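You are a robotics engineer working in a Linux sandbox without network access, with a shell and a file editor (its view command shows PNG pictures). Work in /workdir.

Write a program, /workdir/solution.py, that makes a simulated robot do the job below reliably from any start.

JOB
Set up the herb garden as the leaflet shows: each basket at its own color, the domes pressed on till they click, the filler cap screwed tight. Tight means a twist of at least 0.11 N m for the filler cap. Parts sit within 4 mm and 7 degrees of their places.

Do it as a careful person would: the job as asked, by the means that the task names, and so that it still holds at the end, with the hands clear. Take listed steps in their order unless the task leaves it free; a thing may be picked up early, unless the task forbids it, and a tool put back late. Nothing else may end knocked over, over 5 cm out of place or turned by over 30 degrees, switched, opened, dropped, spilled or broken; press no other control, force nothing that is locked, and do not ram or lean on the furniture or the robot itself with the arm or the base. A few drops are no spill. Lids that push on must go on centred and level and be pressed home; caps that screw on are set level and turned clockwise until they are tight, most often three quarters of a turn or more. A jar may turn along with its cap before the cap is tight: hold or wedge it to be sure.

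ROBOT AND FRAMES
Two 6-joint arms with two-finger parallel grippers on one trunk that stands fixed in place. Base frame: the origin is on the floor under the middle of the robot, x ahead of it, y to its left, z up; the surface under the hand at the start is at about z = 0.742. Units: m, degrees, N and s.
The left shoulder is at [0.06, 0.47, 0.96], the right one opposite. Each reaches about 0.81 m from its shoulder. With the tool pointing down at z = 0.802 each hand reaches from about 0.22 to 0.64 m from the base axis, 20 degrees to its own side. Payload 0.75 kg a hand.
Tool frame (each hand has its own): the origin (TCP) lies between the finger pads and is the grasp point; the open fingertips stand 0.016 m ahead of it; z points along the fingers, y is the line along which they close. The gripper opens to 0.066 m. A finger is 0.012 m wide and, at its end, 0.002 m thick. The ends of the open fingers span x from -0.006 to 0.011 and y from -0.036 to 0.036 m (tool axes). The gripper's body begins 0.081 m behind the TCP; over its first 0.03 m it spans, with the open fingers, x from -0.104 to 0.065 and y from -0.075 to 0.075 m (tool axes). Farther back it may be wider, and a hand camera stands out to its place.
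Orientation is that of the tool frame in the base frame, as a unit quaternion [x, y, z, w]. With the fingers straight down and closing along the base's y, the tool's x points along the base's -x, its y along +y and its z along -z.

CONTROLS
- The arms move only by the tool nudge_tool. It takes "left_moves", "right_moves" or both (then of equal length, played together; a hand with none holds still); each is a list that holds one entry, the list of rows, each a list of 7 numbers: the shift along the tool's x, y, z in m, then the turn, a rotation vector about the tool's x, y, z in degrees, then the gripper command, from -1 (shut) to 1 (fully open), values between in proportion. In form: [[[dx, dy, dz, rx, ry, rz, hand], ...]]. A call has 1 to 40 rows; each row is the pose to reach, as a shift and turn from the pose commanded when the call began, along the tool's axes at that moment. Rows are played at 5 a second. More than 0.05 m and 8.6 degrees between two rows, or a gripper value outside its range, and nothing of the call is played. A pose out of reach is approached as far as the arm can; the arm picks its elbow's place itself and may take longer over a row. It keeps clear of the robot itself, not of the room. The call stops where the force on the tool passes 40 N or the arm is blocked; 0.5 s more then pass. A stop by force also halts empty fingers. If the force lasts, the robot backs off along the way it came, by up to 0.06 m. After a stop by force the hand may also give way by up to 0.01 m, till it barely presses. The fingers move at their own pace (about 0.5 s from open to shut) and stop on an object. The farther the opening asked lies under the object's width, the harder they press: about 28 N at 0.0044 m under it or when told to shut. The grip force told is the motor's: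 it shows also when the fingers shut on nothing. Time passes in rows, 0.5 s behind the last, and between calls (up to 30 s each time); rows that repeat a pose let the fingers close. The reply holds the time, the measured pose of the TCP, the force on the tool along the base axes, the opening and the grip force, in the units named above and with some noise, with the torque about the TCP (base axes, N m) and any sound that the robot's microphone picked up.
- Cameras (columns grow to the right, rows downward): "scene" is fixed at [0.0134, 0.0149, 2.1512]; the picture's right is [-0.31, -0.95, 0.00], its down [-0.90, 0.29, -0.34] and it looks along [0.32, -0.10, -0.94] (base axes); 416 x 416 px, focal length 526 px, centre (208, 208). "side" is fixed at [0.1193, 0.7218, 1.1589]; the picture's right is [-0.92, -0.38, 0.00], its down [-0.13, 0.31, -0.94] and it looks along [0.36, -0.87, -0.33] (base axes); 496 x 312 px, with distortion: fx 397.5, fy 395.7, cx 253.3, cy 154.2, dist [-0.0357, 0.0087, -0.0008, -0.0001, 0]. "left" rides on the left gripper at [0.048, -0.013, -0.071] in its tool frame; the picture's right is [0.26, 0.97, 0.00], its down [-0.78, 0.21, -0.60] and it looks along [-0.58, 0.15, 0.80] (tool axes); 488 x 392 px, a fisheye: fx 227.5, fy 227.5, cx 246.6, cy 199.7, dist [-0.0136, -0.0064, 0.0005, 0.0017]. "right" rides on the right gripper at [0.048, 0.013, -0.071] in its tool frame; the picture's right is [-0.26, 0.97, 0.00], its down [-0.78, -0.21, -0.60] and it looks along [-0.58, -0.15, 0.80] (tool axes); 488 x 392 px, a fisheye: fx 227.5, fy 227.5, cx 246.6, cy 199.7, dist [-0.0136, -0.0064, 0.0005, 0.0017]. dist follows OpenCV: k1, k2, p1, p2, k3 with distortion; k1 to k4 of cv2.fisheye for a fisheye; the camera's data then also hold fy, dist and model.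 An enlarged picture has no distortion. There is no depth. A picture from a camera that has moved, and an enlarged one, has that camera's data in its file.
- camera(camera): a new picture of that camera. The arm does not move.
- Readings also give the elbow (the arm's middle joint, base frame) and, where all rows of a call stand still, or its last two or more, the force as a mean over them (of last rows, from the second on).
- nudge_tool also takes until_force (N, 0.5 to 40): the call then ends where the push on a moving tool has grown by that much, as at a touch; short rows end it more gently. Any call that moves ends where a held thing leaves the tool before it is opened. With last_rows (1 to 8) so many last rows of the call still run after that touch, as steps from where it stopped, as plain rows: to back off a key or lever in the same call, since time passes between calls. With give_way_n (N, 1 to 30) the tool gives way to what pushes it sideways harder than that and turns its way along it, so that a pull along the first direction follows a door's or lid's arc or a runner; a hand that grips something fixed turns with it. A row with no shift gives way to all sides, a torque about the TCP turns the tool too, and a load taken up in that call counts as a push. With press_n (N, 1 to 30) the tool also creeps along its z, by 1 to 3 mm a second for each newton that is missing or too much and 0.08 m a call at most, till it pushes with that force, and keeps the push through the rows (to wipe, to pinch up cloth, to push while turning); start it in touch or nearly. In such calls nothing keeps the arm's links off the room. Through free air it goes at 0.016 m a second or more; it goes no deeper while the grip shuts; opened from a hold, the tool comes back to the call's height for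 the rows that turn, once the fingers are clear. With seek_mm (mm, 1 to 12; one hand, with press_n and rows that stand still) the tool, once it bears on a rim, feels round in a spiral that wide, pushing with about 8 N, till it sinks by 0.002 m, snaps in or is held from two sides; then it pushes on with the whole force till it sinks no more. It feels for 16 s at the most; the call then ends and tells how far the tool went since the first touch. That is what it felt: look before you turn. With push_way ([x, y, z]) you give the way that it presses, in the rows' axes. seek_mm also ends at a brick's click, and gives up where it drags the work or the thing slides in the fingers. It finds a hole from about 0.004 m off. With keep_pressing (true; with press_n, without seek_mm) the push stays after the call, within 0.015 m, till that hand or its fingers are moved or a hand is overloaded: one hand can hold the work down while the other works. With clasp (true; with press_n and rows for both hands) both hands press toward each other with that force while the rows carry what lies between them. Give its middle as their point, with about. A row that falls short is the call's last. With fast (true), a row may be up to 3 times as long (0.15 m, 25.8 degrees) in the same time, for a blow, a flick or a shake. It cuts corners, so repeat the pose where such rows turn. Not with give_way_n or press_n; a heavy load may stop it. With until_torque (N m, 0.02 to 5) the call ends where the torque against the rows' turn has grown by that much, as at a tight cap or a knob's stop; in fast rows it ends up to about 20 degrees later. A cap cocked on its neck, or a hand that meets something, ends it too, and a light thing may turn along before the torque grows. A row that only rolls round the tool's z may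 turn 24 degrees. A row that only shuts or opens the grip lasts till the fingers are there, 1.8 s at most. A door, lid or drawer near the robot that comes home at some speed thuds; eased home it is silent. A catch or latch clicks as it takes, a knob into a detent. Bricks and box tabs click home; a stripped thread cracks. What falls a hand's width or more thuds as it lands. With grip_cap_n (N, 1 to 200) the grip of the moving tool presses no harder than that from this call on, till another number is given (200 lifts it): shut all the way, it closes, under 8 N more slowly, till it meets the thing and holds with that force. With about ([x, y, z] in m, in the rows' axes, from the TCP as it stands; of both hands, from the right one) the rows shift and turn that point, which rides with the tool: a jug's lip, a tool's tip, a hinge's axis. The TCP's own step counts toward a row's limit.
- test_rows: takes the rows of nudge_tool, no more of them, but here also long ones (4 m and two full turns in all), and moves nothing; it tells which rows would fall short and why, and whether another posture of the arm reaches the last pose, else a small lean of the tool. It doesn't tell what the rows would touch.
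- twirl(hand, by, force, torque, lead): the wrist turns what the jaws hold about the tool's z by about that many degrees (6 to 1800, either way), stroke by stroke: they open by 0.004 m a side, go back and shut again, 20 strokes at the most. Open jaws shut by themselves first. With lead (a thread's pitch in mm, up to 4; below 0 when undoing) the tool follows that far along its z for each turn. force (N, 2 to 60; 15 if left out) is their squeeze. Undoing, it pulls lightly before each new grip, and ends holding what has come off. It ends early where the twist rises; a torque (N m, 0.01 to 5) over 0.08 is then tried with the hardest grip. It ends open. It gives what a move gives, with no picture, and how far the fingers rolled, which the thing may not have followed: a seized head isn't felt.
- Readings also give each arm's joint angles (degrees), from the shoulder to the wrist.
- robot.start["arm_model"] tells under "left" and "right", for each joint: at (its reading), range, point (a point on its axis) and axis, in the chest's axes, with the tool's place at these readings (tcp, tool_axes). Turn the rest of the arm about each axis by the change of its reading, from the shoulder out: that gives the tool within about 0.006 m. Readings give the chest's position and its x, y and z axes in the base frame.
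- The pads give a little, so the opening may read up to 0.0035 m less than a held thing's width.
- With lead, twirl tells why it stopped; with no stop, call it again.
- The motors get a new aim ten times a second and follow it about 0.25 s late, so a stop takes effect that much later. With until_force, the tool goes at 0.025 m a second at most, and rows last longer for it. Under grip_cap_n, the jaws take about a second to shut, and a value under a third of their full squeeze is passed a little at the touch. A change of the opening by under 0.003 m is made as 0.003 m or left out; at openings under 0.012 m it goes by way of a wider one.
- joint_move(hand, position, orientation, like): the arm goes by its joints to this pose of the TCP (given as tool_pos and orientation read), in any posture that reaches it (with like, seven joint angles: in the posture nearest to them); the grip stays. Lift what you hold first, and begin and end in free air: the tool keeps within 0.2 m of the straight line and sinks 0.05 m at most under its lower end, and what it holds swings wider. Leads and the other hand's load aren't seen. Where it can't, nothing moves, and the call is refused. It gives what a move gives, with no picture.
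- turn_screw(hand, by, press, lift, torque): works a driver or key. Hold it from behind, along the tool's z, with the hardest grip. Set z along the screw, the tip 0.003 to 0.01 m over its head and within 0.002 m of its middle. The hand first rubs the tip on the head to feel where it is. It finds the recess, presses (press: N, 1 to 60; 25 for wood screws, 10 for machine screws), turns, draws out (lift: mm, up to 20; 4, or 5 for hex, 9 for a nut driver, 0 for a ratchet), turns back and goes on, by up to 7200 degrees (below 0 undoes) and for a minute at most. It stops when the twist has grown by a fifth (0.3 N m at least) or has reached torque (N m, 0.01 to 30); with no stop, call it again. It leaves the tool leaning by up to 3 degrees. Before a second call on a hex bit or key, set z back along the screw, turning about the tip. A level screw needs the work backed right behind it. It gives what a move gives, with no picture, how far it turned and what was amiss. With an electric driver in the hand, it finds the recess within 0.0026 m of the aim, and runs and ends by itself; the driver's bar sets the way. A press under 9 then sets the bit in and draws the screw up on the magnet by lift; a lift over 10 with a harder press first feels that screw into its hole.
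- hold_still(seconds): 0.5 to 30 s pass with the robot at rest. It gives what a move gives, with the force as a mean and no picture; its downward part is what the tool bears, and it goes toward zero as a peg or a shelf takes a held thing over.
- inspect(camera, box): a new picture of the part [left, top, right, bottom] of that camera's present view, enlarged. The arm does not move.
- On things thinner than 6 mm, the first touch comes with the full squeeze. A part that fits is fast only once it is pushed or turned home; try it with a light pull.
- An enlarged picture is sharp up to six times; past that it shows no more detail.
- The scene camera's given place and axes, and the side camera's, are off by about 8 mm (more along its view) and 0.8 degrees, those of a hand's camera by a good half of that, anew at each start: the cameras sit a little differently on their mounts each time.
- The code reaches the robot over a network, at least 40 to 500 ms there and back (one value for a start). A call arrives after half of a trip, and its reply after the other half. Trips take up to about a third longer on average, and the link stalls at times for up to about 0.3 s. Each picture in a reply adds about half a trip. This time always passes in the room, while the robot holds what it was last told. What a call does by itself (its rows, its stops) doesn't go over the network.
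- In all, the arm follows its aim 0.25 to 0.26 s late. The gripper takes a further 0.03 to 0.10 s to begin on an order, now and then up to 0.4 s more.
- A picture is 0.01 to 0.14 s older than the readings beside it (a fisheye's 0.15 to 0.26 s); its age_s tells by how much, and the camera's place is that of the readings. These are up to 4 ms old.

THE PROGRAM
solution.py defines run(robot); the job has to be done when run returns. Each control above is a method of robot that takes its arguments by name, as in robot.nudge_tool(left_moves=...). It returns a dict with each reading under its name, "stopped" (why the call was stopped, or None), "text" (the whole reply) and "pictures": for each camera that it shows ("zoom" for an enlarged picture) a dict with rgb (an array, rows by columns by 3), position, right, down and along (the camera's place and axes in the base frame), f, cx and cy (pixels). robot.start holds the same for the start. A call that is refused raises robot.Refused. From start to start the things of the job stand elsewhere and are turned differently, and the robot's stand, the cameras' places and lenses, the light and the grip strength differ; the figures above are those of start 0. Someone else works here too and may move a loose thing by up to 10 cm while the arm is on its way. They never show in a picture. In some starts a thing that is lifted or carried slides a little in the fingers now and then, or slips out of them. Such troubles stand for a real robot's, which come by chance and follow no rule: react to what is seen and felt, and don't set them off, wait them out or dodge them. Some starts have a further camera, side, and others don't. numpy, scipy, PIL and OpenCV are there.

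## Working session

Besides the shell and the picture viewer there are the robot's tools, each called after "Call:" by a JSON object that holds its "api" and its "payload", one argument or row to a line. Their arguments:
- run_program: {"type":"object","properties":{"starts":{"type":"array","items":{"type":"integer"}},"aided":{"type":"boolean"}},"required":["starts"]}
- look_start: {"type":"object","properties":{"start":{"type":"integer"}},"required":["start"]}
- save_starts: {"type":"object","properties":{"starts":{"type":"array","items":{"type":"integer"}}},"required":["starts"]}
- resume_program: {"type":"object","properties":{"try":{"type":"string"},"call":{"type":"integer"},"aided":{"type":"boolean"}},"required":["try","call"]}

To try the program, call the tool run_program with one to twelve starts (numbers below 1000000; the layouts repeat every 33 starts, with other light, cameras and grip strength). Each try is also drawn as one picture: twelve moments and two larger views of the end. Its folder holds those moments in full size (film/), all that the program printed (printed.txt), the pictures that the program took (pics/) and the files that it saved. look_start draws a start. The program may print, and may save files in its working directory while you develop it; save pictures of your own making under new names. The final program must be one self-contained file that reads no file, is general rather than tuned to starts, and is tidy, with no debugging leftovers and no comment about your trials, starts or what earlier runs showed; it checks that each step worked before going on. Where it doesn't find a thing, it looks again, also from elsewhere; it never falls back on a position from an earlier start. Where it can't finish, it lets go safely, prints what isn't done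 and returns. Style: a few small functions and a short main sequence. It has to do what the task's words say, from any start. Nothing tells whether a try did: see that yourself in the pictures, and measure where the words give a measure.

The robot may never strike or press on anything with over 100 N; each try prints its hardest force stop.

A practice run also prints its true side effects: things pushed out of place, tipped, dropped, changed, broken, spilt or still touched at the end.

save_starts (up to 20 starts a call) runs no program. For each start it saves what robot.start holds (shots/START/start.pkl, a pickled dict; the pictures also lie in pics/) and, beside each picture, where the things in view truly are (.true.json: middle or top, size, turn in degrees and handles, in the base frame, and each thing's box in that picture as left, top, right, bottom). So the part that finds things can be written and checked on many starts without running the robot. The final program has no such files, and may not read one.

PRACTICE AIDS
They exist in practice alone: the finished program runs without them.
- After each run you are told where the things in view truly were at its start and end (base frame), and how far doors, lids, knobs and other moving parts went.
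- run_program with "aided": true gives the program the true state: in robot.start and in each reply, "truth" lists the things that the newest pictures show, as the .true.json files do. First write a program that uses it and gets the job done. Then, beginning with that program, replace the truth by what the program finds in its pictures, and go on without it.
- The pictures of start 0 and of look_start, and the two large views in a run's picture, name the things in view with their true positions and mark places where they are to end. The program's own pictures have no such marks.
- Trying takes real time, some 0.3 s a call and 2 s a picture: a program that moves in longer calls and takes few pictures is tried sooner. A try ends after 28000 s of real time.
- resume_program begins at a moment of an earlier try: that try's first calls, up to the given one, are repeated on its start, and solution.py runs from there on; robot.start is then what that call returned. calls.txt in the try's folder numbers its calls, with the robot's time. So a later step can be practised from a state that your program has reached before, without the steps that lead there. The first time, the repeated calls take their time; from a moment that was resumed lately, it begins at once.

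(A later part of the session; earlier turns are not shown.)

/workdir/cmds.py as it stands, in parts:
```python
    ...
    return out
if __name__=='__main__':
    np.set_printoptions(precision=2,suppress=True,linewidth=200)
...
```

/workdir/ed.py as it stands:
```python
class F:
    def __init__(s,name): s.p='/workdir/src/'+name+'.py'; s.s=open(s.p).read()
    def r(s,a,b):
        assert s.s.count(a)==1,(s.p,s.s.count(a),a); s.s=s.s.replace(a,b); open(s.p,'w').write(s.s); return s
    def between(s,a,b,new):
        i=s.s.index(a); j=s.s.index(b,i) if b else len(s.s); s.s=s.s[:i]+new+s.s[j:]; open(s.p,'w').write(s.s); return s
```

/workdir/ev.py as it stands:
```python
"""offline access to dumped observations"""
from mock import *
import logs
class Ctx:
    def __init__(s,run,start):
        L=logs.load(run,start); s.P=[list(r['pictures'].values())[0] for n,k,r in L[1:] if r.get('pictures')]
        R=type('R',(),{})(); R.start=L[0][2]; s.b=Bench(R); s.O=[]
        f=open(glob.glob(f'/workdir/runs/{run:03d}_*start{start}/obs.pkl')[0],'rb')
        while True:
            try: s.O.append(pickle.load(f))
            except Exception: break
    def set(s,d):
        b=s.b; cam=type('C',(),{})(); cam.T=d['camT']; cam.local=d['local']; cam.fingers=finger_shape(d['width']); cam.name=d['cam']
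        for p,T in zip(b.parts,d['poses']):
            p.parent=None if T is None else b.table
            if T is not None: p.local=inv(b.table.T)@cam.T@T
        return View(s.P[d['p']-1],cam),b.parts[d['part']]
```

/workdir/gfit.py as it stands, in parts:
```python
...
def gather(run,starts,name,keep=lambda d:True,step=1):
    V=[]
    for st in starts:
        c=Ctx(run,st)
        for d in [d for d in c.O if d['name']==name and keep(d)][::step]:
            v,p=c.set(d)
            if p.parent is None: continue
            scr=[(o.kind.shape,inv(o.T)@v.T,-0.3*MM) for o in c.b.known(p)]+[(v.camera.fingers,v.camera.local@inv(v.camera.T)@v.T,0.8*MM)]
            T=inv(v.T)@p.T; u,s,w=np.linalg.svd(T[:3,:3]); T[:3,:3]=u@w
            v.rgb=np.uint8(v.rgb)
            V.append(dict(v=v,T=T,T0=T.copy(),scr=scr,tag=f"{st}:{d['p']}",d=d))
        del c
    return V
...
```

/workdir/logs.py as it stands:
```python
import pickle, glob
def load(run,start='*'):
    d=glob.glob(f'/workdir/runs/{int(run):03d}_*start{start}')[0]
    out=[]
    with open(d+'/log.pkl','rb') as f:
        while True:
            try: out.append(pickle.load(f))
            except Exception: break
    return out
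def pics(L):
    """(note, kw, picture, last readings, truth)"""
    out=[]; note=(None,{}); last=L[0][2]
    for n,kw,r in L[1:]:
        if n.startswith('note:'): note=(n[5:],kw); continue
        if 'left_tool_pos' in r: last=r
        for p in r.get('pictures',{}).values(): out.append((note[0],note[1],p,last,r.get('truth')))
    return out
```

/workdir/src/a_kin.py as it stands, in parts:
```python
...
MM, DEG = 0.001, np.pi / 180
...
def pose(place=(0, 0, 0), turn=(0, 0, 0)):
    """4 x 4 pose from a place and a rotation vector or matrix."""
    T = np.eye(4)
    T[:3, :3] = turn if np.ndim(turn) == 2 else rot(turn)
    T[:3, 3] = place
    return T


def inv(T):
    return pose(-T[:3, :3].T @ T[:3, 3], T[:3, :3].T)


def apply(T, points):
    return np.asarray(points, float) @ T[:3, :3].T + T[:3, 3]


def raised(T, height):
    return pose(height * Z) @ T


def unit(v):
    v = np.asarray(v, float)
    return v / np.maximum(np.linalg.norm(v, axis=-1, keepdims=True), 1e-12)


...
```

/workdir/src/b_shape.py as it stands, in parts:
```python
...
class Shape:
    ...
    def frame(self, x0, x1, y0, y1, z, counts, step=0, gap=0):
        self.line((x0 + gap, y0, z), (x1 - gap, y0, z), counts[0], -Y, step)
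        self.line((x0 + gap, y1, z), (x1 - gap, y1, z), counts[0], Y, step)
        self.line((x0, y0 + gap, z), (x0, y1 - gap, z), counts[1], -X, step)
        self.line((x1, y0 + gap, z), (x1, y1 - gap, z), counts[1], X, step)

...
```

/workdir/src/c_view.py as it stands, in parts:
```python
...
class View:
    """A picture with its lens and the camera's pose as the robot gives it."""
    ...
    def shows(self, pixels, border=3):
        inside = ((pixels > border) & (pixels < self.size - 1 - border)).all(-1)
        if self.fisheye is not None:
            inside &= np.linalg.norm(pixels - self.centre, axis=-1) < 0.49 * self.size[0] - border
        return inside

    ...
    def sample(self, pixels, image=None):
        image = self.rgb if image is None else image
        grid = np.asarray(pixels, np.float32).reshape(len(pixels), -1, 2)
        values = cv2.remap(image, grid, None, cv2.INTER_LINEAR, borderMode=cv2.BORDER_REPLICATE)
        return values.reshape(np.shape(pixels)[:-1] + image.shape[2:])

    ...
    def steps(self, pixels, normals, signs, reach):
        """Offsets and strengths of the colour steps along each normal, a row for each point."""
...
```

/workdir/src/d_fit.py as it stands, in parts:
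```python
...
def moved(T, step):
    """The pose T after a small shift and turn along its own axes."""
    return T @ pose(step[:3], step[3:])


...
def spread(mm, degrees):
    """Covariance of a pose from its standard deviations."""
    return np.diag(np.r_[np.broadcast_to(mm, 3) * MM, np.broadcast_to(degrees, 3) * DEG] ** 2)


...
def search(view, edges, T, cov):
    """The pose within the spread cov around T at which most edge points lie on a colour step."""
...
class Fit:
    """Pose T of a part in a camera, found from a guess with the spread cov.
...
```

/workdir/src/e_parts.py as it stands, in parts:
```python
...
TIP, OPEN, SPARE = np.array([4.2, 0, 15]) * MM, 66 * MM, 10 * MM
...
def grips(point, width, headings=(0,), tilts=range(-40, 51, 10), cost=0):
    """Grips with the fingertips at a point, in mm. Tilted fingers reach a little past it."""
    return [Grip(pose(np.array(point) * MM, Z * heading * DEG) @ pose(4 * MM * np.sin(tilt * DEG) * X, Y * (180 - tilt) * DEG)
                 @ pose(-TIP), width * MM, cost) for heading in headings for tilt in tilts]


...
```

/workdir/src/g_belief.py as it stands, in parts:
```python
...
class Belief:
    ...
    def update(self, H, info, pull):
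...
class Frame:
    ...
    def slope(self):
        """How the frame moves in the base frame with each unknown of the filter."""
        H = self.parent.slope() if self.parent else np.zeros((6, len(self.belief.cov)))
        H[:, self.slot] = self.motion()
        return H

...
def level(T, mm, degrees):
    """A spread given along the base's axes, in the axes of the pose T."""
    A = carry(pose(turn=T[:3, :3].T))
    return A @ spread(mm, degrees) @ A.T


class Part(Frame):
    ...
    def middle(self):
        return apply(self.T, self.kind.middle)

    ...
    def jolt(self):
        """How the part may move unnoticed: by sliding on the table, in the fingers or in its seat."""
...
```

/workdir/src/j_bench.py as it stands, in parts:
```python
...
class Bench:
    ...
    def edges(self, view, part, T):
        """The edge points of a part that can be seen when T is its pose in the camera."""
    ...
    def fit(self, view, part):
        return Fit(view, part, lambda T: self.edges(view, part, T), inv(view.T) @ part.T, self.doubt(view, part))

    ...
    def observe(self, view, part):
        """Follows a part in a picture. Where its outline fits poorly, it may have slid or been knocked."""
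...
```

View /workdir/v/a.png

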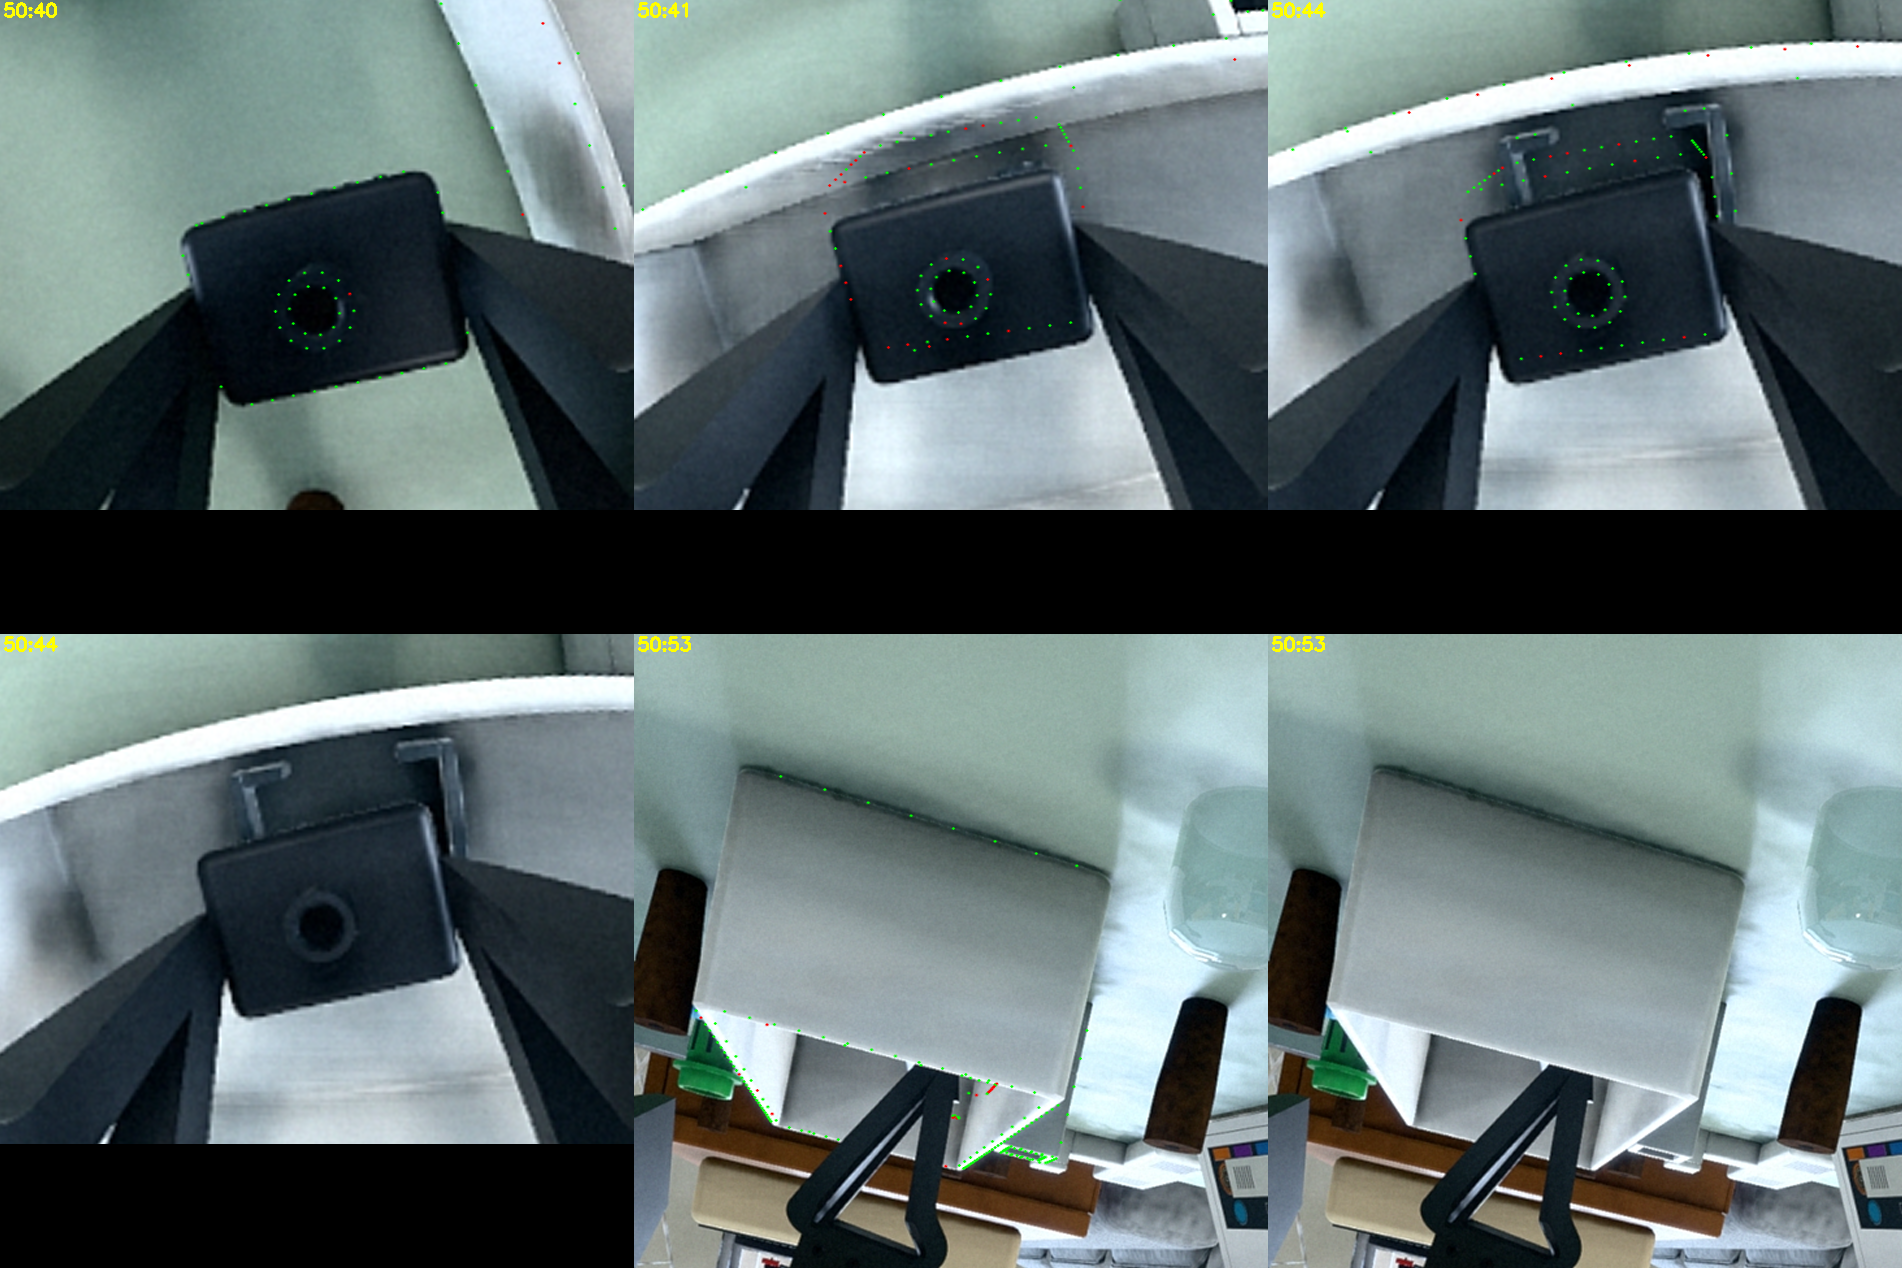

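```bash
cd /workdir && cat > t.py <<'E'
import glob,re
for f in sorted(glob.glob('runs/01[5-9]_*/dev.txt')+glob.glob('runs/02*/dev.txt')):
    part=None; held=False; last=''; out=[]
    for l in open(f):
        w=l.split()
        if 'PLAN' in l: m=re.search(r'PLAN (.*?) \[.*?\] (\w+)',l); part,arm=m.groups()
        if ' grip (0,' in l: held=True; n=0; contact=False
        elif ' grip (' in l: held=False
        if ' line ' in l and not l.strip().endswith('None'): contact=True
        if held and f'fit {arm} {part} ' in l:
            v=[float(a) for a in l[l.index('[')+1:l.index(']')].split()]; n+=1
            if (max(map(abs,v[:3]))>2.2 or max(map(abs,v[3:]))>4) and n>1 and not contact and 'cap' not in part: out.append(f"{w[2]} n{n} "+' '.join(l.split()[5:]))
            contact=False
    print(f[5:16],len(out)); 
    for o in out[:6]: print('    ',o)
E
python3 t.py | head -90; cat /tmp/mock.txt | tail -5
```

```text
015_start1/ 0
016_start1/ 0Traceback (most recent call last):
  File "/workdir/t.py", line 10, in <module>
    if held and f'fit {arm} {part} ' in l:
                       ^^^
NameError: name 'arm' is not defined
```

```bash
cd /workdir && sed -i 's/part=None; held/part=arm=None; held/' t.py; python3 t.py | head -90; cat /tmp/mock.txt | tail -5
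```

```text
015_start1/ 0
016_start1/ 0
017_start35 1
     p100 n2 blue basket 0.93 92 m 1.68 [ 0.6 -0.1 -3.4 0. -0.7 -0. ]
017_start37 1
     p189 n2 dome 0.84 28 m 0.35 [-0.1 0.2 -2.3 -1.2 -0.4 0. ]
018_start39 2
     p23 n2 pump 0.84 37 m 1.15 [-7. -2. 7.4 -2.1 10. -0.8]
     p24 n3 pump 0.77 34 m 1.05 [-5.6 0.5 6.7 1.1 9.7 0.3]
018_start40 2
     p23 n2 pump 0.88 77 m 1.44 [-0.1 0.3 -3.1 0.8 0.1 -0.4]
     p196 n2 dome 0.96 49 m 1.17 [ 2.1 1.1 2.3 1.6 -2.2 -0. ]
018_start41 0
018_start42 4
     p198 n2 dome 0.86 60 m 1.07 [-0.8 1.4 3. 0.6 -1.4 -0.8]
     p236 n2 dome 1.00 27 m 0.73 [-0.3 -0.3 2.3 1.5 -2.5 -0.4]
     p240 n17 dome 0.89 29 m 0.34 [-3. 0.2 -1. 1.6 -1.7 -2.3]
     p247 n3 dome 0.87 59 m 1.08 [ 2.2 -1.3 1.6 -1.6 -4.9 0.1]
018_start43 0
018_start45 1
     p164 n2 dome 0.86 59 m 1.11 [-2.1 -2.6 1.9 -0.8 -1.8 0. ]
019_start45 3
     p96 n48 dome 0.90 55 m 1.19 [-1.8 -0.4 1.2 -2.3 9.6 -0.7]
     p115 n105 dome 0.91 54 m 1.23 [-0.8 0. 0.2 -0.2 4.4 -0. ]
     p123 n130 dome 0.88 48 m 0.80 [-0.5 -0.4 -0.9 0.1 -4.7 -0.4]
020_start46 1
     p188 n2 dome 0.86 53 m 0.88 [-2.5 1.5 1. 4.2 6.5 -0.2]
020_start47 4
     p184 n4 dome 0.94 57 m 1.02 [-3.6 1. 1.6 2.4 11.8 -3.1]
     p184 n5 dome 0.81 28 m 0.49 [-0.4 -0.3 -2.3 0.2 -0.2 -0. ]
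     p202 n2 dome 0.95 55 m 1.25 [-2.9 0.1 2.4 -1.2 3.6 0. ]
     p217 n2 dome 0.74 28 m 0.23 [1.1 1.6 1.3 2.5 5.4 2.1]
020_start48 5
     p28 n2 pump 0.91 79 m 1.49 [-0. -0.2 -5.3 -0.5 0.5 0.8]
     p104 n2 blue basket 0.88 77 m 1.49 [ 0.2 1.6 -2.6 1.7 -0.3 0. ]
     p183 n2 dome 1.00 54 m 1.34 [-2.3 0.1 1.8 2.1 3.6 0. ]
     p201 n14 dome 0.99 56 m 1.19 [-4.5 -0.2 0.7 -0.4 1.8 -0. ]
     p213 n26 dome 0.94 54 m 1.18 [-1.7 -1.3 0.9 -4.4 6.7 -0.4]
020_start49 0
020_start50 2
     p41 n2 pump 0.76 79 m 1.14 [ 3.1 13.8 -4.7 15.9 -2.7 -4.2]
     p96 n31 pump 0.83 78 m 1.35 [-0.1 2.9 -0. 3.6 0. -0. ]
020_start51 2
     p211 n5 dome 0.94 48 m 1.09 [-1.9 -1.6 5.5 1. -1.2 2.7]
     p238 n2 dome 0.88 49 m 1.04 [-0.7 1.6 0.1 4.8 2.2 -0.6]
020_start52 2
     p257 n18 dome 0.93 60 m 1.16 [-2.8 -1.4 0.1 -2.7 1.2 0.3]
     p276 n2 dome 0.94 52 m 1.12 [ 3.1 -0. 2.1 2. -0.1 -0. ]
020_start53 3
     p160 n2 sponge 0.95 26 m 0.22 [ 1.2 0.5 1.3 1.2 -4.3 0.5]
     p211 n12 dome 0.87 55 m 1.10 [-5.1 -0.2 -0.5 0.1 2.4 -0. ]
     p235 n4 dome 0.95 56 m 1.19 [-2.8 -1. 1.5 -0.4 -0.3 -0. ]
```

```bash
cd /workdir && cat > t.py <<'E'
from ev import *
rng=np.random.default_rng(0)
for st in range(46,54):
    c=Ctx(20,st); b=c.b
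    for cam,fish in (('right',1),('left',1),('left',0),('scene',0)):
        ps=sorted({d['p'] for d in c.O if d['cam']==cam and (c.P[d['p']-1].get('model')=='fisheye')==fish})
        if not ps: continue
        B=[];S=[]
        for p in ps[::len(ps)//10+1]:
            v=View(c.P[p-1],None); px=rng.uniform(0,1,(3000,2))*v.size; px=px[v.shows(px,12)]; n=unit(rng.standard_normal((len(px),2)))
            off,s=v.steps(px,n,np.zeros(len(px)),1); br=v.sample(px[:,None])[:,0].mean(1)
            B+=list(br); S+=list(s.max(1)*(br+40))
        B=np.array(B);S=np.array(S)
        print(st,cam,fish,*['%.1f/%.1f'%(np.percentile(S[m],25),np.percentile(S[m],50)) if (m:=(B>a)&(B<=a+40)&(S>0)).sum()>50 else '   -   ' for a in range(0,240,40)])
    del c
print('threshold (half clear)',[0.015*(a+60) for a in range(0,240,40)])
E
python3 t.py; cat /tmp/mock.txt | tail -5
```

```text
46 right 1 1.3/1.7 1.5/2.3 1.5/2.3 1.5/2.3 1.4/2.1 1.3/2.0
46 left 1 0.5/0.7 1.1/3.6 0.9/2.0 0.6/0.9 0.5/0.7 0.7/1.2
46 left 0 0.5/0.8 0.8/2.5 0.8/1.5 0.6/1.1 0.6/1.0 0.7/1.6
46 scene 0    -    0.7/1.0 1.0/1.6 0.8/1.3 0.7/0.9    -   
47 right 1 0.6/0.9 0.8/1.3 1.1/2.1 0.8/1.5 0.7/1.1 0.8/1.6
47 left 1 0.6/0.8 0.8/1.6 1.1/2.7 0.8/1.4 0.6/0.8 0.6/0.9
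47 left 0 0.6/0.9 0.8/1.5 0.7/1.1 0.6/0.8 0.8/1.4 1.1/4.1
47 scene 0 2.3/4.1 1.6/2.5 1.6/2.2 1.5/2.2 1.5/2.2    -   
48 right 1 0.8/1.1 0.9/1.4 0.9/1.4 1.6/3.3 1.0/1.7 1.0/1.6
48 left 1 0.6/0.8 0.8/1.6 0.8/1.8 0.8/1.5 0.7/1.0 0.6/0.9
48 scene 0 1.1/2.2 1.1/2.1 1.7/4.8 0.9/1.6 0.7/1.0 0.8/1.2
49 right 1 0.6/0.8 0.7/1.1 0.9/2.0 0.8/1.6 0.6/1.0 0.7/1.3
49 left 1 0.8/1.1 1.1/1.7 1.1/2.5 1.4/2.7 0.8/1.2 0.9/1.2
49 left 0 0.9/1.4 1.1/2.0 1.0/1.7 0.9/1.3 0.9/1.3 1.0/1.5
49 scene 0 1.8/3.6 1.3/2.5 2.4/4.9 1.0/1.5 0.9/1.2 1.1/2.4
50 right 1 1.3/1.7 1.4/2.0 2.0/3.8 1.6/2.4 1.4/2.0 1.6/2.5
50 left 1 1.3/1.7 1.5/2.4 1.7/2.9 1.5/2.3 1.4/1.9 1.4/2.0
50 left 0 1.4/2.0 1.8/3.2 1.6/2.6 1.4/2.0 1.4/1.9 1.4/2.1
50 scene 0 1.4/2.2 1.4/2.0 2.7/5.5 1.4/2.0 1.4/1.9 2.4/4.5
51 right 1 0.8/1.1 1.0/1.6 1.3/2.2 1.1/1.8 0.9/1.4 1.1/1.7
51 left 1 0.6/0.8 0.8/1.5 0.8/1.4 0.9/1.5 0.6/0.9 0.6/1.0
51 left 0 0.6/1.0 0.9/2.1 0.7/1.2 0.7/1.0 0.9/1.6 0.7/1.2
51 scene 0 1.8/3.7 1.5/3.6 1.2/1.9 1.1/1.5 1.1/1.5 1.3/2.1
52 right 1 0.8/1.2 1.0/2.0 1.2/2.3 1.1/1.8 0.9/1.3 0.9/1.4
52 left 1 1.0/1.4 1.3/2.4 1.3/2.0 1.2/1.8 1.0/1.4 1.0/1.5
52 left 0 1.1/1.6 1.2/1.9 1.2/1.8 1.0/1.3 1.2/1.7 1.0/1.5
52 scene 0 0.6/1.1 2.6/6.2 0.9/1.6 0.8/1.6 0.6/0.9 0.6/0.8
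53 right 1 0.9/1.3 1.2/1.9 1.4/2.5 1.2/1.9 1.1/1.6 1.1/1.8
53 left 1 1.4/1.9 1.6/2.4 1.8/2.7 1.5/2.2 1.5/2.3 1.6/2.6
53 left 0 1.5/2.1 1.6/2.4 1.7/2.6 1.6/2.3 1.6/2.3 1.7/2.6
53 scene 0 1.0/1.6 1.1/1.7 1.6/2.8 1.0/1.4 1.0/1.3 1.3/2.4
threshold (half clear) [0.8999999999999999, 1.5, 2.1, 2.6999999999999997, 3.3, 3.9]
```

```bash
cd /workdir && cat /tmp/mock.txt | tail -8 | cut -c1-300; cat > bed.py <<'E'
"""offline test of observe() under slides"""
from ev import *
def cases(run,starts,per=40):
    out=[]; rng=np.random.default_rng(1)
    for st in starts:
        c=Ctx(run,st); G={}
        for d in c.O:
            T=d['poses'][d['part']]
            if not d['ok'] or T is None or d['cam']=='scene' or np.linalg.norm(T[:3,3])>.2 or c.P[d['p']-1].get('model')!='fisheye': continue
            if st==50 and 40<d['p']<142: continue
            cat='held' if d['held'] else 'table' if d['jolt'][2,2]<1e-7 or 'post' in d['name'] and (d['camT']@T)[2,3]<.77 else 'seat'
            if d['name'] in('tank','leaflet'): continue
            G.setdefault((cat,d['name'].split()[-1]),[]).append(d)
        for k,L in G.items():
            for i in rng.permutation(len(L))[:4 if k[0]=='held' else 2]:
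                d=dict(L[i]); pic=dict(c.P[d['p']-1]); d.update(cat=k[0],kind=k[1],pic=pic,tag=f"{st}:{d['p']}"); out.append(d)
        del c
    return out
if __name__=='__main__' and len(sys.argv)>1:
    C=cases(20,range(46,54)); pickle.dump(C,open('/tmp/cases.pkl','wb')); print(len(C))
def bed(part=0,of=1,slides=True):
    C=pickle.load(open('/tmp/cases.pkl','rb'))[part::of]; c=Ctx(20,49); b=c.b; R=[]
    for i,d in enumerate(C):
        c.P={d['p']-1:d['pic']}; v,p=c.set(d); rng=np.random.default_rng(d['p'])
        T=np.float64(d['poses'][d['part']]); u,s,w=np.linalg.svd(T[:3,:3]); T[:3,:3]=u@w
        b.squash=lambda part: pose()
        if d['held'] and p.kind.soft:
            across=(d['local']@T)[1,:3]; sh=np.clip(1-(d['width']+.7)*MM/p.kind.grips[0].width,0,.25); b.squash=lambda part: pose(turn=np.eye(3)-sh*np.outer(across,across))
        b.doubt=lambda v,p: d['doubt']; got=[]
        b.accept=lambda fit,least=.55: (got.append(fit),fit.share>least)[1]
        holder=type('H',(),{})(); holder.parent=1
        if d['held']: holder.T=v.T@inv(d['local']); p.parent=holder
        elif d['cat']=='seat': p.parent=b.tank
        else: p.parent=b.table
        def run(G):
            p.local=inv(p.parent.T)@v.T@G; ok=b.observe(v,p); return ok,got[-1]
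        ok,f=run(T)
        if f.count<30: continue
        row=dict(tag=d['tag'],cat=d['cat'],kind=d['kind'],share=f.share,ok=ok,res=[]); T=f.T; W=v.T@T
        row['move']=np.linalg.norm(apply(T,p.kind.feet)-apply(d['poses'][d['part']],p.kind.feet),axis=1).max()/MM
        for size in ((3,6,10) if d['held'] else (6,12,25) if d['cat']=='table' else (4,8,15)) if slides else ():
            if d['held']:
                tool=holder.T; way=-Z+tool[:3,1]*tool[2,1]; way=unit(way+.4*rng.standard_normal()*tool[:3,0]); A=tool@pose(TIP)
                G=pose(-way*size*MM)@A@pose(turn=Y*rng.standard_normal()*size*.6*DEG)@inv(A)@W
            else: G=pose(size*MM*unit(np.r_[rng.standard_normal(2),0 if d['cat']=='table' else -2*rng.random()]))@W
            ok,g=run(inv(v.T)@G); pts=p.kind.feet if d['held'] else f.middle[None]
            e=np.linalg.norm(apply(g.T,pts)-apply(T,pts),axis=1).max()/MM
            row['res'].append(1 if not ok else 0 if e<2.5 else 2); row.setdefault('e',[]).append((round(e,1),round(g.share,2)))
        R.append(row)
    return R
def report(R):
    for cat in ('held','table','seat'):
        for k in sorted({r['kind'] for r in R}):
            L=[r for r in R if r['cat']==cat and r['kind']==k]
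            if L:
                res=np.array([r['res'] for r in L]); sh=[r['share'] for r in L]
                print(f"{cat:5} {k:6} n{len(L):3} share min {min(sh):.2f} med {np.median(sh):.2f} notok {sum(not r['ok'] for r in L)} | "+' | '.join('%2d %2d %2d'%tuple(np.bincount(x,minlength=3)) for x in res.T))
    res=np.array([r['res'] for r in R]); print('TOTAL good/rejected/false',np.bincount(res.flatten().astype(int),minlength=3))
def both():
    import multiprocessing as mp
    with mp.Pool(2) as P: return sum(P.starmap(bed,[(0,2),(1,2)]),[])
E
python3 bed.py make; cat > t.py <<'E'
from bed import *
R=both(); report(R); pickle.dump(R,open('/tmp/R.pkl','wb'))
E
time python3 t.py
```

```text
451
held  basket n 32 share min 0.77 med 0.93 notok 0 | 32  0  0 | 32  0  0 | 22  6  4
held  cap    n 32 share min 0.90 med 0.96 notok 0 | 32  0  0 | 31  0  1 | 22  6  4
held  deck   n 32 share min 0.79 med 0.90 notok 0 | 32  0  0 | 30  1  1 | 24  5  3
held  dome   n 28 share min 0.82 med 0.94 notok 0 | 27  0  1 | 20  0  8 |  8  9 11
held  lamp   n 22 share min 0.94 med 0.97 notok 0 | 22  0  0 | 22  0  0 | 13  8  1
held  post   n 24 share min 0.88 med 0.95 notok 0 |  6  0 18 |  5  0 19 |  4  0 20
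held  pump   n 32 share min 0.76 med 0.93 notok 0 | 32  0  0 | 25  2  5 | 12  8 12
held  sponge n 32 share min 0.90 med 0.98 notok 0 | 31  0  1 | 22  0 10 | 16  6 10
table basket n 16 share min 0.82 med 0.93 notok 0 | 16  0  0 | 14  2  0 |  0 16  0
table cap    n 16 share min 0.90 med 0.96 notok 0 | 16  0  0 | 13  2  1 |  0 16  0
table deck   n 16 share min 0.87 med 0.94 notok 0 | 16  0  0 | 13  3  0 |  0 16  0
table dome   n 14 share min 0.78 med 0.91 notok 0 | 14  0  0 | 12  2  0 |  0 14  0
table lamp   n 12 share min 0.83 med 0.97 notok 0 | 12  0  0 |  7  2  3 |  0 11  1
table post   n 12 share min 0.75 med 0.95 notok 0 | 10  0  2 |  4  1  7 |  0  7  5
table pump   n 16 share min 0.80 med 0.92 notok 0 | 16  0  0 |  7  5  4 |  0 12  4
table sponge n 16 share min 0.95 med 0.99 notok 0 | 16  0  0 | 14  2  0 |  0 16  0
seat  basket n 16 share min 0.73 med 0.87 notok 0 | 11  4  1 |  1  7  8 |  0 11  5
seat  cap    n 15 share min 0.80 med 0.98 notok 0 |  9  3  3 |  2 11  2 |  0 14  1
seat  deck   n 16 share min 0.64 med 0.93 notok 0 | 15  1  0 |  3 10  3 |  0 14  2
seat  dome   n 14 share min 0.85 med 0.99 notok 0 |  8  0  6 |  3  4  7 |  1  3 10
seat  lamp   n  7 share min 0.95 med 0.97 notok 0 |  7  0  0 |  3  2  2 |  0  7  0
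seat  post   n  6 share min 0.91 med 0.95 notok 0 |  5  0  1 |  3  0  3 |  0  3  3
seat  pump   n  8 share min 0.84 med 0.92 notok 0 |  8  0  0 |  3  1  4 |  0  6  2
seat  sponge n 14 share min 0.87 med 0.97 notok 0 | 11  0  3 |  5  3  6 |  0 13  1
TOTAL good/rejected/false [820 295 229]
real	3m3.959s
user	2m56.246s
sys	0m0.523s
```

```bash
cd /workdir && cat mockall.sh; ps aux | grep mock | head -4; sleep 200; cat /tmp/mock.txt | cut -c1-250 | tail -40
```

```text
cd /workdir; (python3 mock.py $(seq 0 16) > v/m1.txt 2>&1 &  python3 mock.py $(seq 17 32) > v/m2.txt 2>&1; wait); cat v/m1.txt v/m2.txt | sed 's/ calls.*cpu//' | cut -c1-260 | head -45
agent     7867  0.0  0.1   5260  4188 ?        S    04:27   0:00 sh mockall.sh
agent     7873  0.0  0.0   5260  2040 ?        S    04:27   0:00 sh mockall.sh
```

```bash
cd /workdir && cat > t2.py <<'E'
from mock import *
C=pickle.load(open('/tmp/cases.pkl','rb')); rng=np.random.default_rng(0); out={}
for d in C[::3]:
    v=View(d['pic'],None); px=rng.uniform(0,1,(3000,2))*v.size; px=px[v.shows(px,12)]; n=unit(rng.standard_normal((len(px),2)))
    off,s=v.steps(px,n,np.zeros(len(px)),1); br=v.sample(px[:,None])[:,0].mean(1); S=s.max(1)*(br+40)
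    h,w=v.rgb.shape[:2]; sl=np.diff(cv2.blur(v.rgb,(2,3))[h//6:-h//6,w//6:-w//6],axis=1); z=np.sqrt(sl.mean(2)**2+2*sl.var(2))
    out.setdefault((d['tag'][:2],d['cam']),[]).append((np.percentile(S[S>0],25),np.percentile(z[z>0],30)))
for k,v in out.items(): v=np.array(v); print(k,len(v),v.mean(0),v.std(0),(v[:,0]/v[:,1]).mean().round(2))
E
python3 t2.py; sleep 120; cat /tmp/mock.txt | cut -c1-250 | tail -40
```

```text
('46', 'right') 19 [1.37 0.89] [0.05 0.04] 1.55
('46', 'left') 2 [0.53 0.37] [0.01 0.  ] 1.44
('47', 'right') 18 [0.72 0.49] [0.04 0.03] 1.46
('47', 'left') 2 [0.68 0.45] [0.07 0.05] 1.51
('48', 'right') 11 [0.86 0.63] [0.08 0.07] 1.38
('48', 'left') 9 [0.66 0.46] [0.05 0.06] 1.44
('49', 'right') 13 [0.65 0.48] [0.03 0.05] 1.38
('50', 'left') 2 [1.4  0.92] [0.03 0.  ] 1.52
('50', 'right') 18 [1.37 0.88] [0.05 0.04] 1.55
('51', 'right') 20 [0.92 0.62] [0.04 0.04] 1.5
('51', 'left') 1 [0.75 0.49] [0. 0.] 1.53
('52', 'right') 13 [0.92 0.63] [0.03 0.03] 1.47
('52', 'left') 2 [1.14 0.75] [0.02 0.04] 1.52
('53', 'left') 10 [1.52 0.98] [0.07 0.06] 1.55
('53', 'right') 11 [1.04 0.71] [0.03 0.05] 1.46
STROKE R0 x210|layout 0 t 1032 19
STROKE R20 x180|layout 1 t 1018 31
deck L0 STOP0.80|STROKE R0 x210|layout 2 t 1052 59
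FETCH sponge|STROKE L-0 x210|layout 3 t 1044 55
STROKE R-0 x210|layout 4 t 999 54
STROKE R20 x210|layout 5 t 999 40
STROKE R-20 x210|layout 6 t 998 26
STROKE R0 x210|layout 7 t 961 14
STROKE L30 x120|layout 8 t 1094 24
FETCH dome|STROKE R-20 x210|layout 9 t 980 14
STROKE R-20 x210|layout 10 t 978 25
STROKE L40 x60|layout 11 t 1187 25
STROKE R-20 x210|layout 12 t 1013 27
STROKE R-20 x210|layout 13 t 996 27
STROKE R20 x150|layout 14 t 1020 30
FETCH sponge|STROKE R30 x90|layout 15 t 1039 21
STROKE R-0 x210|layout 16 t 1037 27
FETCH dome|STROKE R-0 x210|layout 17 t 1045 28
FETCH sponge|STROKE R-0 x210|layout 18 t 1092 39
deck L0 STOP0.74|STROKE R-0 x210|layout 19 t 991 51
STROKE R20 x150|layout 20 t 1008 57
deck L-40 STOP0.80|STROKE R20 x180|layout 21 t 1070 69
STROKE R-0 x210|layout 22 t 1025 33
STROKE R0 x210|layout 23 t 986 21
deck L-20 STOP0.80|STROKE R0 x210|layout 24 t 1014 23
deck L-30 STOP0.82|STROKE R0 x210|layout 25 t 1018 22
STROKE R-0 x210|layout 26 t 977 24
STROKE R-0 x210|layout 27 t 968 24
STROKE L30 x150|layout 28 t 1059 24
STROKE R20 x150|layout 29 t 994 29
deck L0 STOP0.74|STROKE R20 x150|layout 30 t 1045 29
STROKE R-20 x210|layout 31 t 999 23
STROKE R30 x90|layout 32 t 1031 19
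```

```bash
cd /workdir && cp -r src src_020b && python3 - <<'E'
from ed import F
f=F('c_view')
f.r("""    def steps(self, pixels, normals, signs, reach):
        \"\"\"Offsets and strengths of the colour steps along each normal, a row for each point.\"\"\"""","""    @cached_property
    def grain(self):
        width, height = self.size // 6
        sizes = contrast(np.diff(cv2.blur(self.rgb, (2, 3))[height:-height, width:-width], axis=1))
        return np.percentile(sizes[sizes > 0], 30) if sizes.any() else 1

    def steps(self, pixels, normals, signs, reach):
        \"\"\"Offsets and strengths of the colour steps along each normal, a row for each point.
        At a strength of 1 a step can just be told from the picture's grain.\"\"\"""")
f.r("""        light = slope.mean(2)
        size = np.sqrt(light ** 2 + 2 * slope.var(2))
""","""        light, size = slope.mean(2), contrast(slope)
""")
f.r("here / (colours[:, 2:-2].mean(2) + 40), 0)","here / (P['a'] * (colours[:, 2:-2].mean(2) + 40) + P['b'] * self.grain), 0)")
f.r("class View:","""P = dict(a=0.006, b=2.5, sat=2, trig=0.85, tries=8, down=0, far=0.06, gain=0.03, sub=6)
def contrast(slope):
    return np.sqrt(slope.mean(-1) ** 2 + 2 * slope.var(-1))


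class View:""")
f=F('d_fit')
f.r("np.clip((strengths - 0.008) / 0.06, 0, 1)","np.clip((strengths - 0.5) / 4, 0, 1)")
f.r("np.minimum(strengths, 0.1)","np.minimum(strengths, 7)")
f.r("strengths[rows, pick] / 0.015 - 0.5","strengths[rows, pick] - 0.5")
f.r("(strengths[rows, pick] - 0.008) / 0.03","(strengths[rows, pick] - 0.5) / P['sat']")
f.r("0.06 * np.sqrt(off","P['far'] * np.sqrt(off")
f.r("cov / 6)","cov / P['sub'])")
f=F('j_bench')
f.r("fit.share < 0.85:\n            other","fit.share < P['trig']:\n            other")
f.r("part.jolt(), 8)","part.jolt(), P['tries'])")
f.r("fit.merit + 0.03","fit.merit + P['gain']")
F('g_belief').r("return A @ spread((3, 0.5, 4), (4, 12, 4)) @ A.T","return A @ spread((3, 0.5, 4), (4, 12, 4)) @ A.T + level(self.T, (0, 0, P['down']), 0)")
E
cat > t.py <<'E'
from bed import *
for a in sys.argv[1:]:
    P0=dict(P); P.update(eval(f'dict({a})')); t=time.time(); R=both(); print('==',a,int(time.time()-t)); P.update(P0); pickle.dump(R,open('/tmp/R.pkl','wb'))
    if len(sys.argv)==2: report(R)
    else:
        for cat in ('held','table','seat'):
            print(cat,' '.join(k[:3]+' %.2f %d/%d/%d'%(np.percentile([r['share'] for r in L],5),*np.bincount(np.ravel([r['res'] for r in L]),minlength=3)) for k in sorted({r['kind'] for r in R}) if (L:=[r for r in R if r['cat']==cat and r['kind']==k])))
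        print(np.bincount(np.ravel([r['res'] for r in R])),'notok',sum(not r['ok'] for r in R),'moved',[(r['tag'],r['kind'],round(r['move'],1)) for r in R if r['move']>2.5 and r['kind'] not in('post','deck')])
E
python3 t.py "a=.006" "sat=6" "sat=6,trig=.93,tries=16,down=3"
```

```text
== a=.006 81
held bas 0.84 84/9/3 cap 0.89 89/6/1 dec 0.81 88/5/3 dom 0.87 58/7/19 lam 0.94 57/9/0 pos 0.89 19/0/53 pum 0.76 72/19/5 spo 0.90 74/6/16
table bas 0.84 32/16/0 cap 0.92 29/19/0 dec 0.87 30/18/0 dom 0.79 27/15/0 lam 0.86 19/13/4 pos 0.81 16/9/11 pum 0.76 21/26/1 spo 0.95 32/16/0
seat bas 0.73 13/26/9 cap 0.87 12/29/4 dec 0.78 16/30/2 dom 0.92 12/8/22 lam 0.96 10/9/2 pos 0.92 11/2/5 pum 0.84 11/10/3 spo 0.91 17/16/9
[849 323 172] notok 0 moved [('46:188', 'dome', np.float64(2.8)), ('48:320', 'lamp', np.float64(3.2)), ('48:300', 'lamp', np.float64(4.4)), ('50:425', 'lamp', np.float64(3.8)), ('53:361', 'lamp', np.float64(3.5)), ('53:364', 'lamp', np.float64(3.5)), ('53:366', 'lamp', np.float64(3.4)), ('53:380', 'lamp', np.float64(3.9)), ('48:299', 'lamp', np.float64(3.4)), ('53:362', 'lamp', np.float64(3.7)), ('53:363', 'lamp', np.float64(3.2)), ('53:374', 'lamp', np.float64(3.3))]
== sat=6 74
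held bas 0.84 85/8/3 cap 0.89 90/4/2 dec 0.81 88/5/3 dom 0.87 57/7/20 lam 0.94 57/9/0 pos 0.89 19/0/53 pum 0.76 72/19/5 spo 0.90 74/5/17
table bas 0.84 32/16/0 cap 0.92 28/20/0 dec 0.87 30/18/0 dom 0.79 27/15/0 lam 0.86 19/13/4 pos 0.81 16/9/11 pum 0.76 21/26/1 spo 0.95 32/16/0
seat bas 0.73 14/26/8 cap 0.87 12/29/4 dec 0.76 17/30/1 dom 0.92 10/8/24 lam 0.96 10/9/2 pos 0.92 11/2/5 pum 0.84 11/10/3 spo 0.91 17/16/9
[849 320 175] notok 0 moved [('46:188', 'dome', np.float64(2.8)), ('48:320', 'lamp', np.float64(3.2)), ('48:300', 'lamp', np.float64(4.4)), ('50:425', 'lamp', np.float64(3.8)), ('53:361', 'lamp', np.float64(3.5)), ('53:364', 'lamp', np.float64(3.5)), ('53:366', 'lamp', np.float64(3.4)), ('53:380', 'lamp', np.float64(3.9)), ('48:299', 'lamp', np.float64(3.4)), ('53:362', 'lamp', np.float64(3.7)), ('53:363', 'lamp', np.float64(3.2)), ('53:374', 'lamp', np.float64(3.3))]
== sat=6,trig=.93,tries=16,down=3 171
held bas 0.84 89/2/5 cap 0.89 95/1/0 dec 0.81 92/3/1 dom 0.88 73/2/9 lam 0.94 62/4/0 pos 0.90 25/0/47 pum 0.76 77/12/7 spo 0.90 79/3/14
table bas 0.84 32/16/0 cap 0.92 29/19/0 dec 0.87 31/17/0 dom 0.79 27/15/0 lam 0.86 20/12/4 pos 0.81 18/9/9 pum 0.76 27/20/1 spo 0.95 32/16/0
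seat bas 0.75 14/26/8 cap 0.87 11/28/6 dec 0.76 17/29/2 dom 0.92 12/8/22 lam 0.96 10/9/2 pos 0.92 11/2/5 pum 0.84 11/9/4 spo 0.91 20/15/7
[914 277 153] notok 0 moved [('46:188', 'dome', np.float64(2.8)), ('48:197', 'dome', np.float64(4.0)), ('48:320', 'lamp', np.float64(3.2)), ('48:300', 'lamp', np.float64(4.4)), ('50:425', 'lamp', np.float64(3.8)), ('53:361', 'lamp', np.float64(3.5)), ('53:364', 'lamp', np.float64(3.5)), ('53:366', 'lamp', np.float64(3.4)), ('53:380', 'lamp', np.float64(3.9)), ('48:299', 'lamp', np.float64(3.4)), ('53:206', 'dome', np.float64(3.9)), ('53:362', 'lamp', np.float64(3.7)), ('53:363', 'lamp', np.float64(3.2)), ('53:374', 'lamp', np.float64(3.3))]
```

```bash
cd /workdir && python3 - <<'E'
from ed import F
f=F('d_fit')
f.r("""moved(guess, step * (k > 0)), cov / P['sub'])
            for k, step in enumerate(np.random.default_rng(0).multivariate_normal(np.zeros(6), cov, tries))]""","""moved(guess, step * (k > 0) * P['scale']), cov / P['sub'])
            for k, step in enumerate(np.random.default_rng(0).multivariate_normal(np.zeros(6), cov, tries))]
    if P['hint'] and frame.parent.parent == 1:
        fits += [Fit(view, frame, lambda T: edges[::len(edges) // 300 + 1], inv(view.T) @ raised(frame.T, -h * MM), cov / P['sub']) for h in (-4, 4, 8, 12)]""")
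F('c_view').r("sub=6)","sub=6, scale=1, hint=0)")
E
sed -i "s/,'moved',.*$/)/" t.py; sed -i "s/^    C=pickle.load(open('\/tmp\/cases.pkl','rb'))\[part::of\]/    C=[d for d in pickle.load(open('\/tmp\/cases.pkl','rb')) if d['cat'] in os.environ.get('CAT','held table seat')][part::of]/" bed.py; CAT=held python3 t.py "sat=4,trig=.93,tries=12,down=3,scale=.6,sub=3" "sat=4,trig=.93,tries=8,down=3,scale=.7,hint=1" "sat=4,trig=.93,tries=8,down=3,scale=.7,hint=1,sub=3" "sat=4,trig=1.1,tries=8,down=3,scale=.7,hint=1,sub=4,far=.04" | grep -v "^table\|^seat"
```

```text
== sat=4,trig=.93,tries=12,down=3,scale=.6,sub=3 82
held bas 0.84 96/0/0 cap 0.89 95/1/0 dec 0.81 94/1/1 dom 0.87 78/0/6 lam 0.94 65/1/0 pos 0.90 33/0/39 pum 0.76 94/2/0 spo 0.90 87/2/7
[642   7  53] notok 0
== sat=4,trig=.93,tries=8,down=3,scale=.7,hint=1 81
held bas 0.84 93/2/1 cap 0.89 96/0/0 dec 0.81 95/0/1 dom 0.87 75/0/9 lam 0.94 65/1/0 pos 0.90 37/0/35 pum 0.76 91/3/2 spo 0.90 92/0/4
[644   6  52] notok 0
== sat=4,trig=.93,tries=8,down=3,scale=.7,hint=1,sub=3 81
held bas 0.84 96/0/0 cap 0.89 96/0/0 dec 0.81 95/0/1 dom 0.87 76/0/8 lam 0.94 65/1/0 pos 0.90 34/0/38 pum 0.76 92/1/3 spo 0.90 92/0/4
[646   2  54] notok 0
== sat=4,trig=1.1,tries=8,down=3,scale=.7,hint=1,sub=4,far=.04 101
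held bas 0.84 95/1/0 cap 0.89 96/0/0 dec 0.81 96/0/0 dom 0.87 80/0/4 lam 0.94 65/1/0 pos 0.90 47/0/25 pum 0.76 93/2/1 spo 0.90 91/0/5
[663   4  35] notok 0
```

```bash
cd /workdir && python3 t.py "sat=4,trig=.96,tries=10,down=3,scale=.5,sub=2,far=.05" "sat=4,trig=.96,tries=10,down=4,scale=.5,sub=1,far=.05" "sat=4,trig=1.1,tries=10,down=4,scale=.5,sub=2,far=.04"
```

```text
== sat=4,trig=.96,tries=10,down=3,scale=.5,sub=2,far=.05 152
held bas 0.84 96/0/0 cap 0.89 96/0/0 dec 0.81 96/0/0 dom 0.87 77/0/7 lam 0.94 65/0/1 pos 0.90 39/0/33 pum 0.76 95/0/1 spo 0.90 90/1/5
table bas 0.84 32/16/0 cap 0.92 32/16/0 dec 0.87 32/16/0 dom 0.79 28/14/0 lam 0.86 24/11/1 pos 0.81 22/7/7 pum 0.76 30/18/0 spo 0.95 32/16/0
seat bas 0.75 18/26/4 cap 0.90 15/24/6 dec 0.78 25/21/2 dom 0.93 20/7/15 lam 0.96 12/7/2 pos 0.92 11/2/5 pum 0.84 12/8/4 spo 0.91 20/17/5
[1019  227   98] notok 0
== sat=4,trig=.96,tries=10,down=4,scale=.5,sub=1,far=.05 150
held bas 0.84 96/0/0 cap 0.89 96/0/0 dec 0.81 96/0/0 dom 0.87 75/0/9 lam 0.94 66/0/0 pos 0.89 40/0/32 pum 0.78 94/1/1 spo 0.90 88/0/8
table bas 0.84 32/16/0 cap 0.92 33/15/0 dec 0.87 36/12/0 dom 0.79 31/11/0 lam 0.86 26/8/2 pos 0.81 23/5/8 pum 0.76 30/18/0 spo 0.95 32/16/0
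seat bas 0.75 21/23/4 cap 0.90 16/21/8 dec 0.78 30/18/0 dom 0.93 24/6/12 lam 0.96 15/5/1 pos 0.92 11/2/5 pum 0.84 14/6/4 spo 0.91 20/16/6
[1045  199  100] notok 0
== sat=4,trig=1.1,tries=10,down=4,scale=.5,sub=2,far=.04 167
held bas 0.84 95/0/1 cap 0.89 96/0/0 dec 0.81 96/0/0 dom 0.87 77/0/7 lam 0.94 66/0/0 pos 0.90 44/0/28 pum 0.76 94/1/1 spo 0.90 91/0/5
table bas 0.84 32/16/0 cap 0.92 32/16/0 dec 0.87 32/16/0 dom 0.79 28/14/0 lam 0.86 24/11/1 pos 0.81 23/7/6 pum 0.76 30/18/0 spo 0.95 32/16/0
seat bas 0.75 18/26/4 cap 0.90 15/24/6 dec 0.78 25/21/2 dom 0.93 21/6/15 lam 0.96 12/7/2 pos 0.92 11/2/5 pum 0.84 12/8/4 spo 0.91 21/17/4
[1027  226   91] notok 0
```

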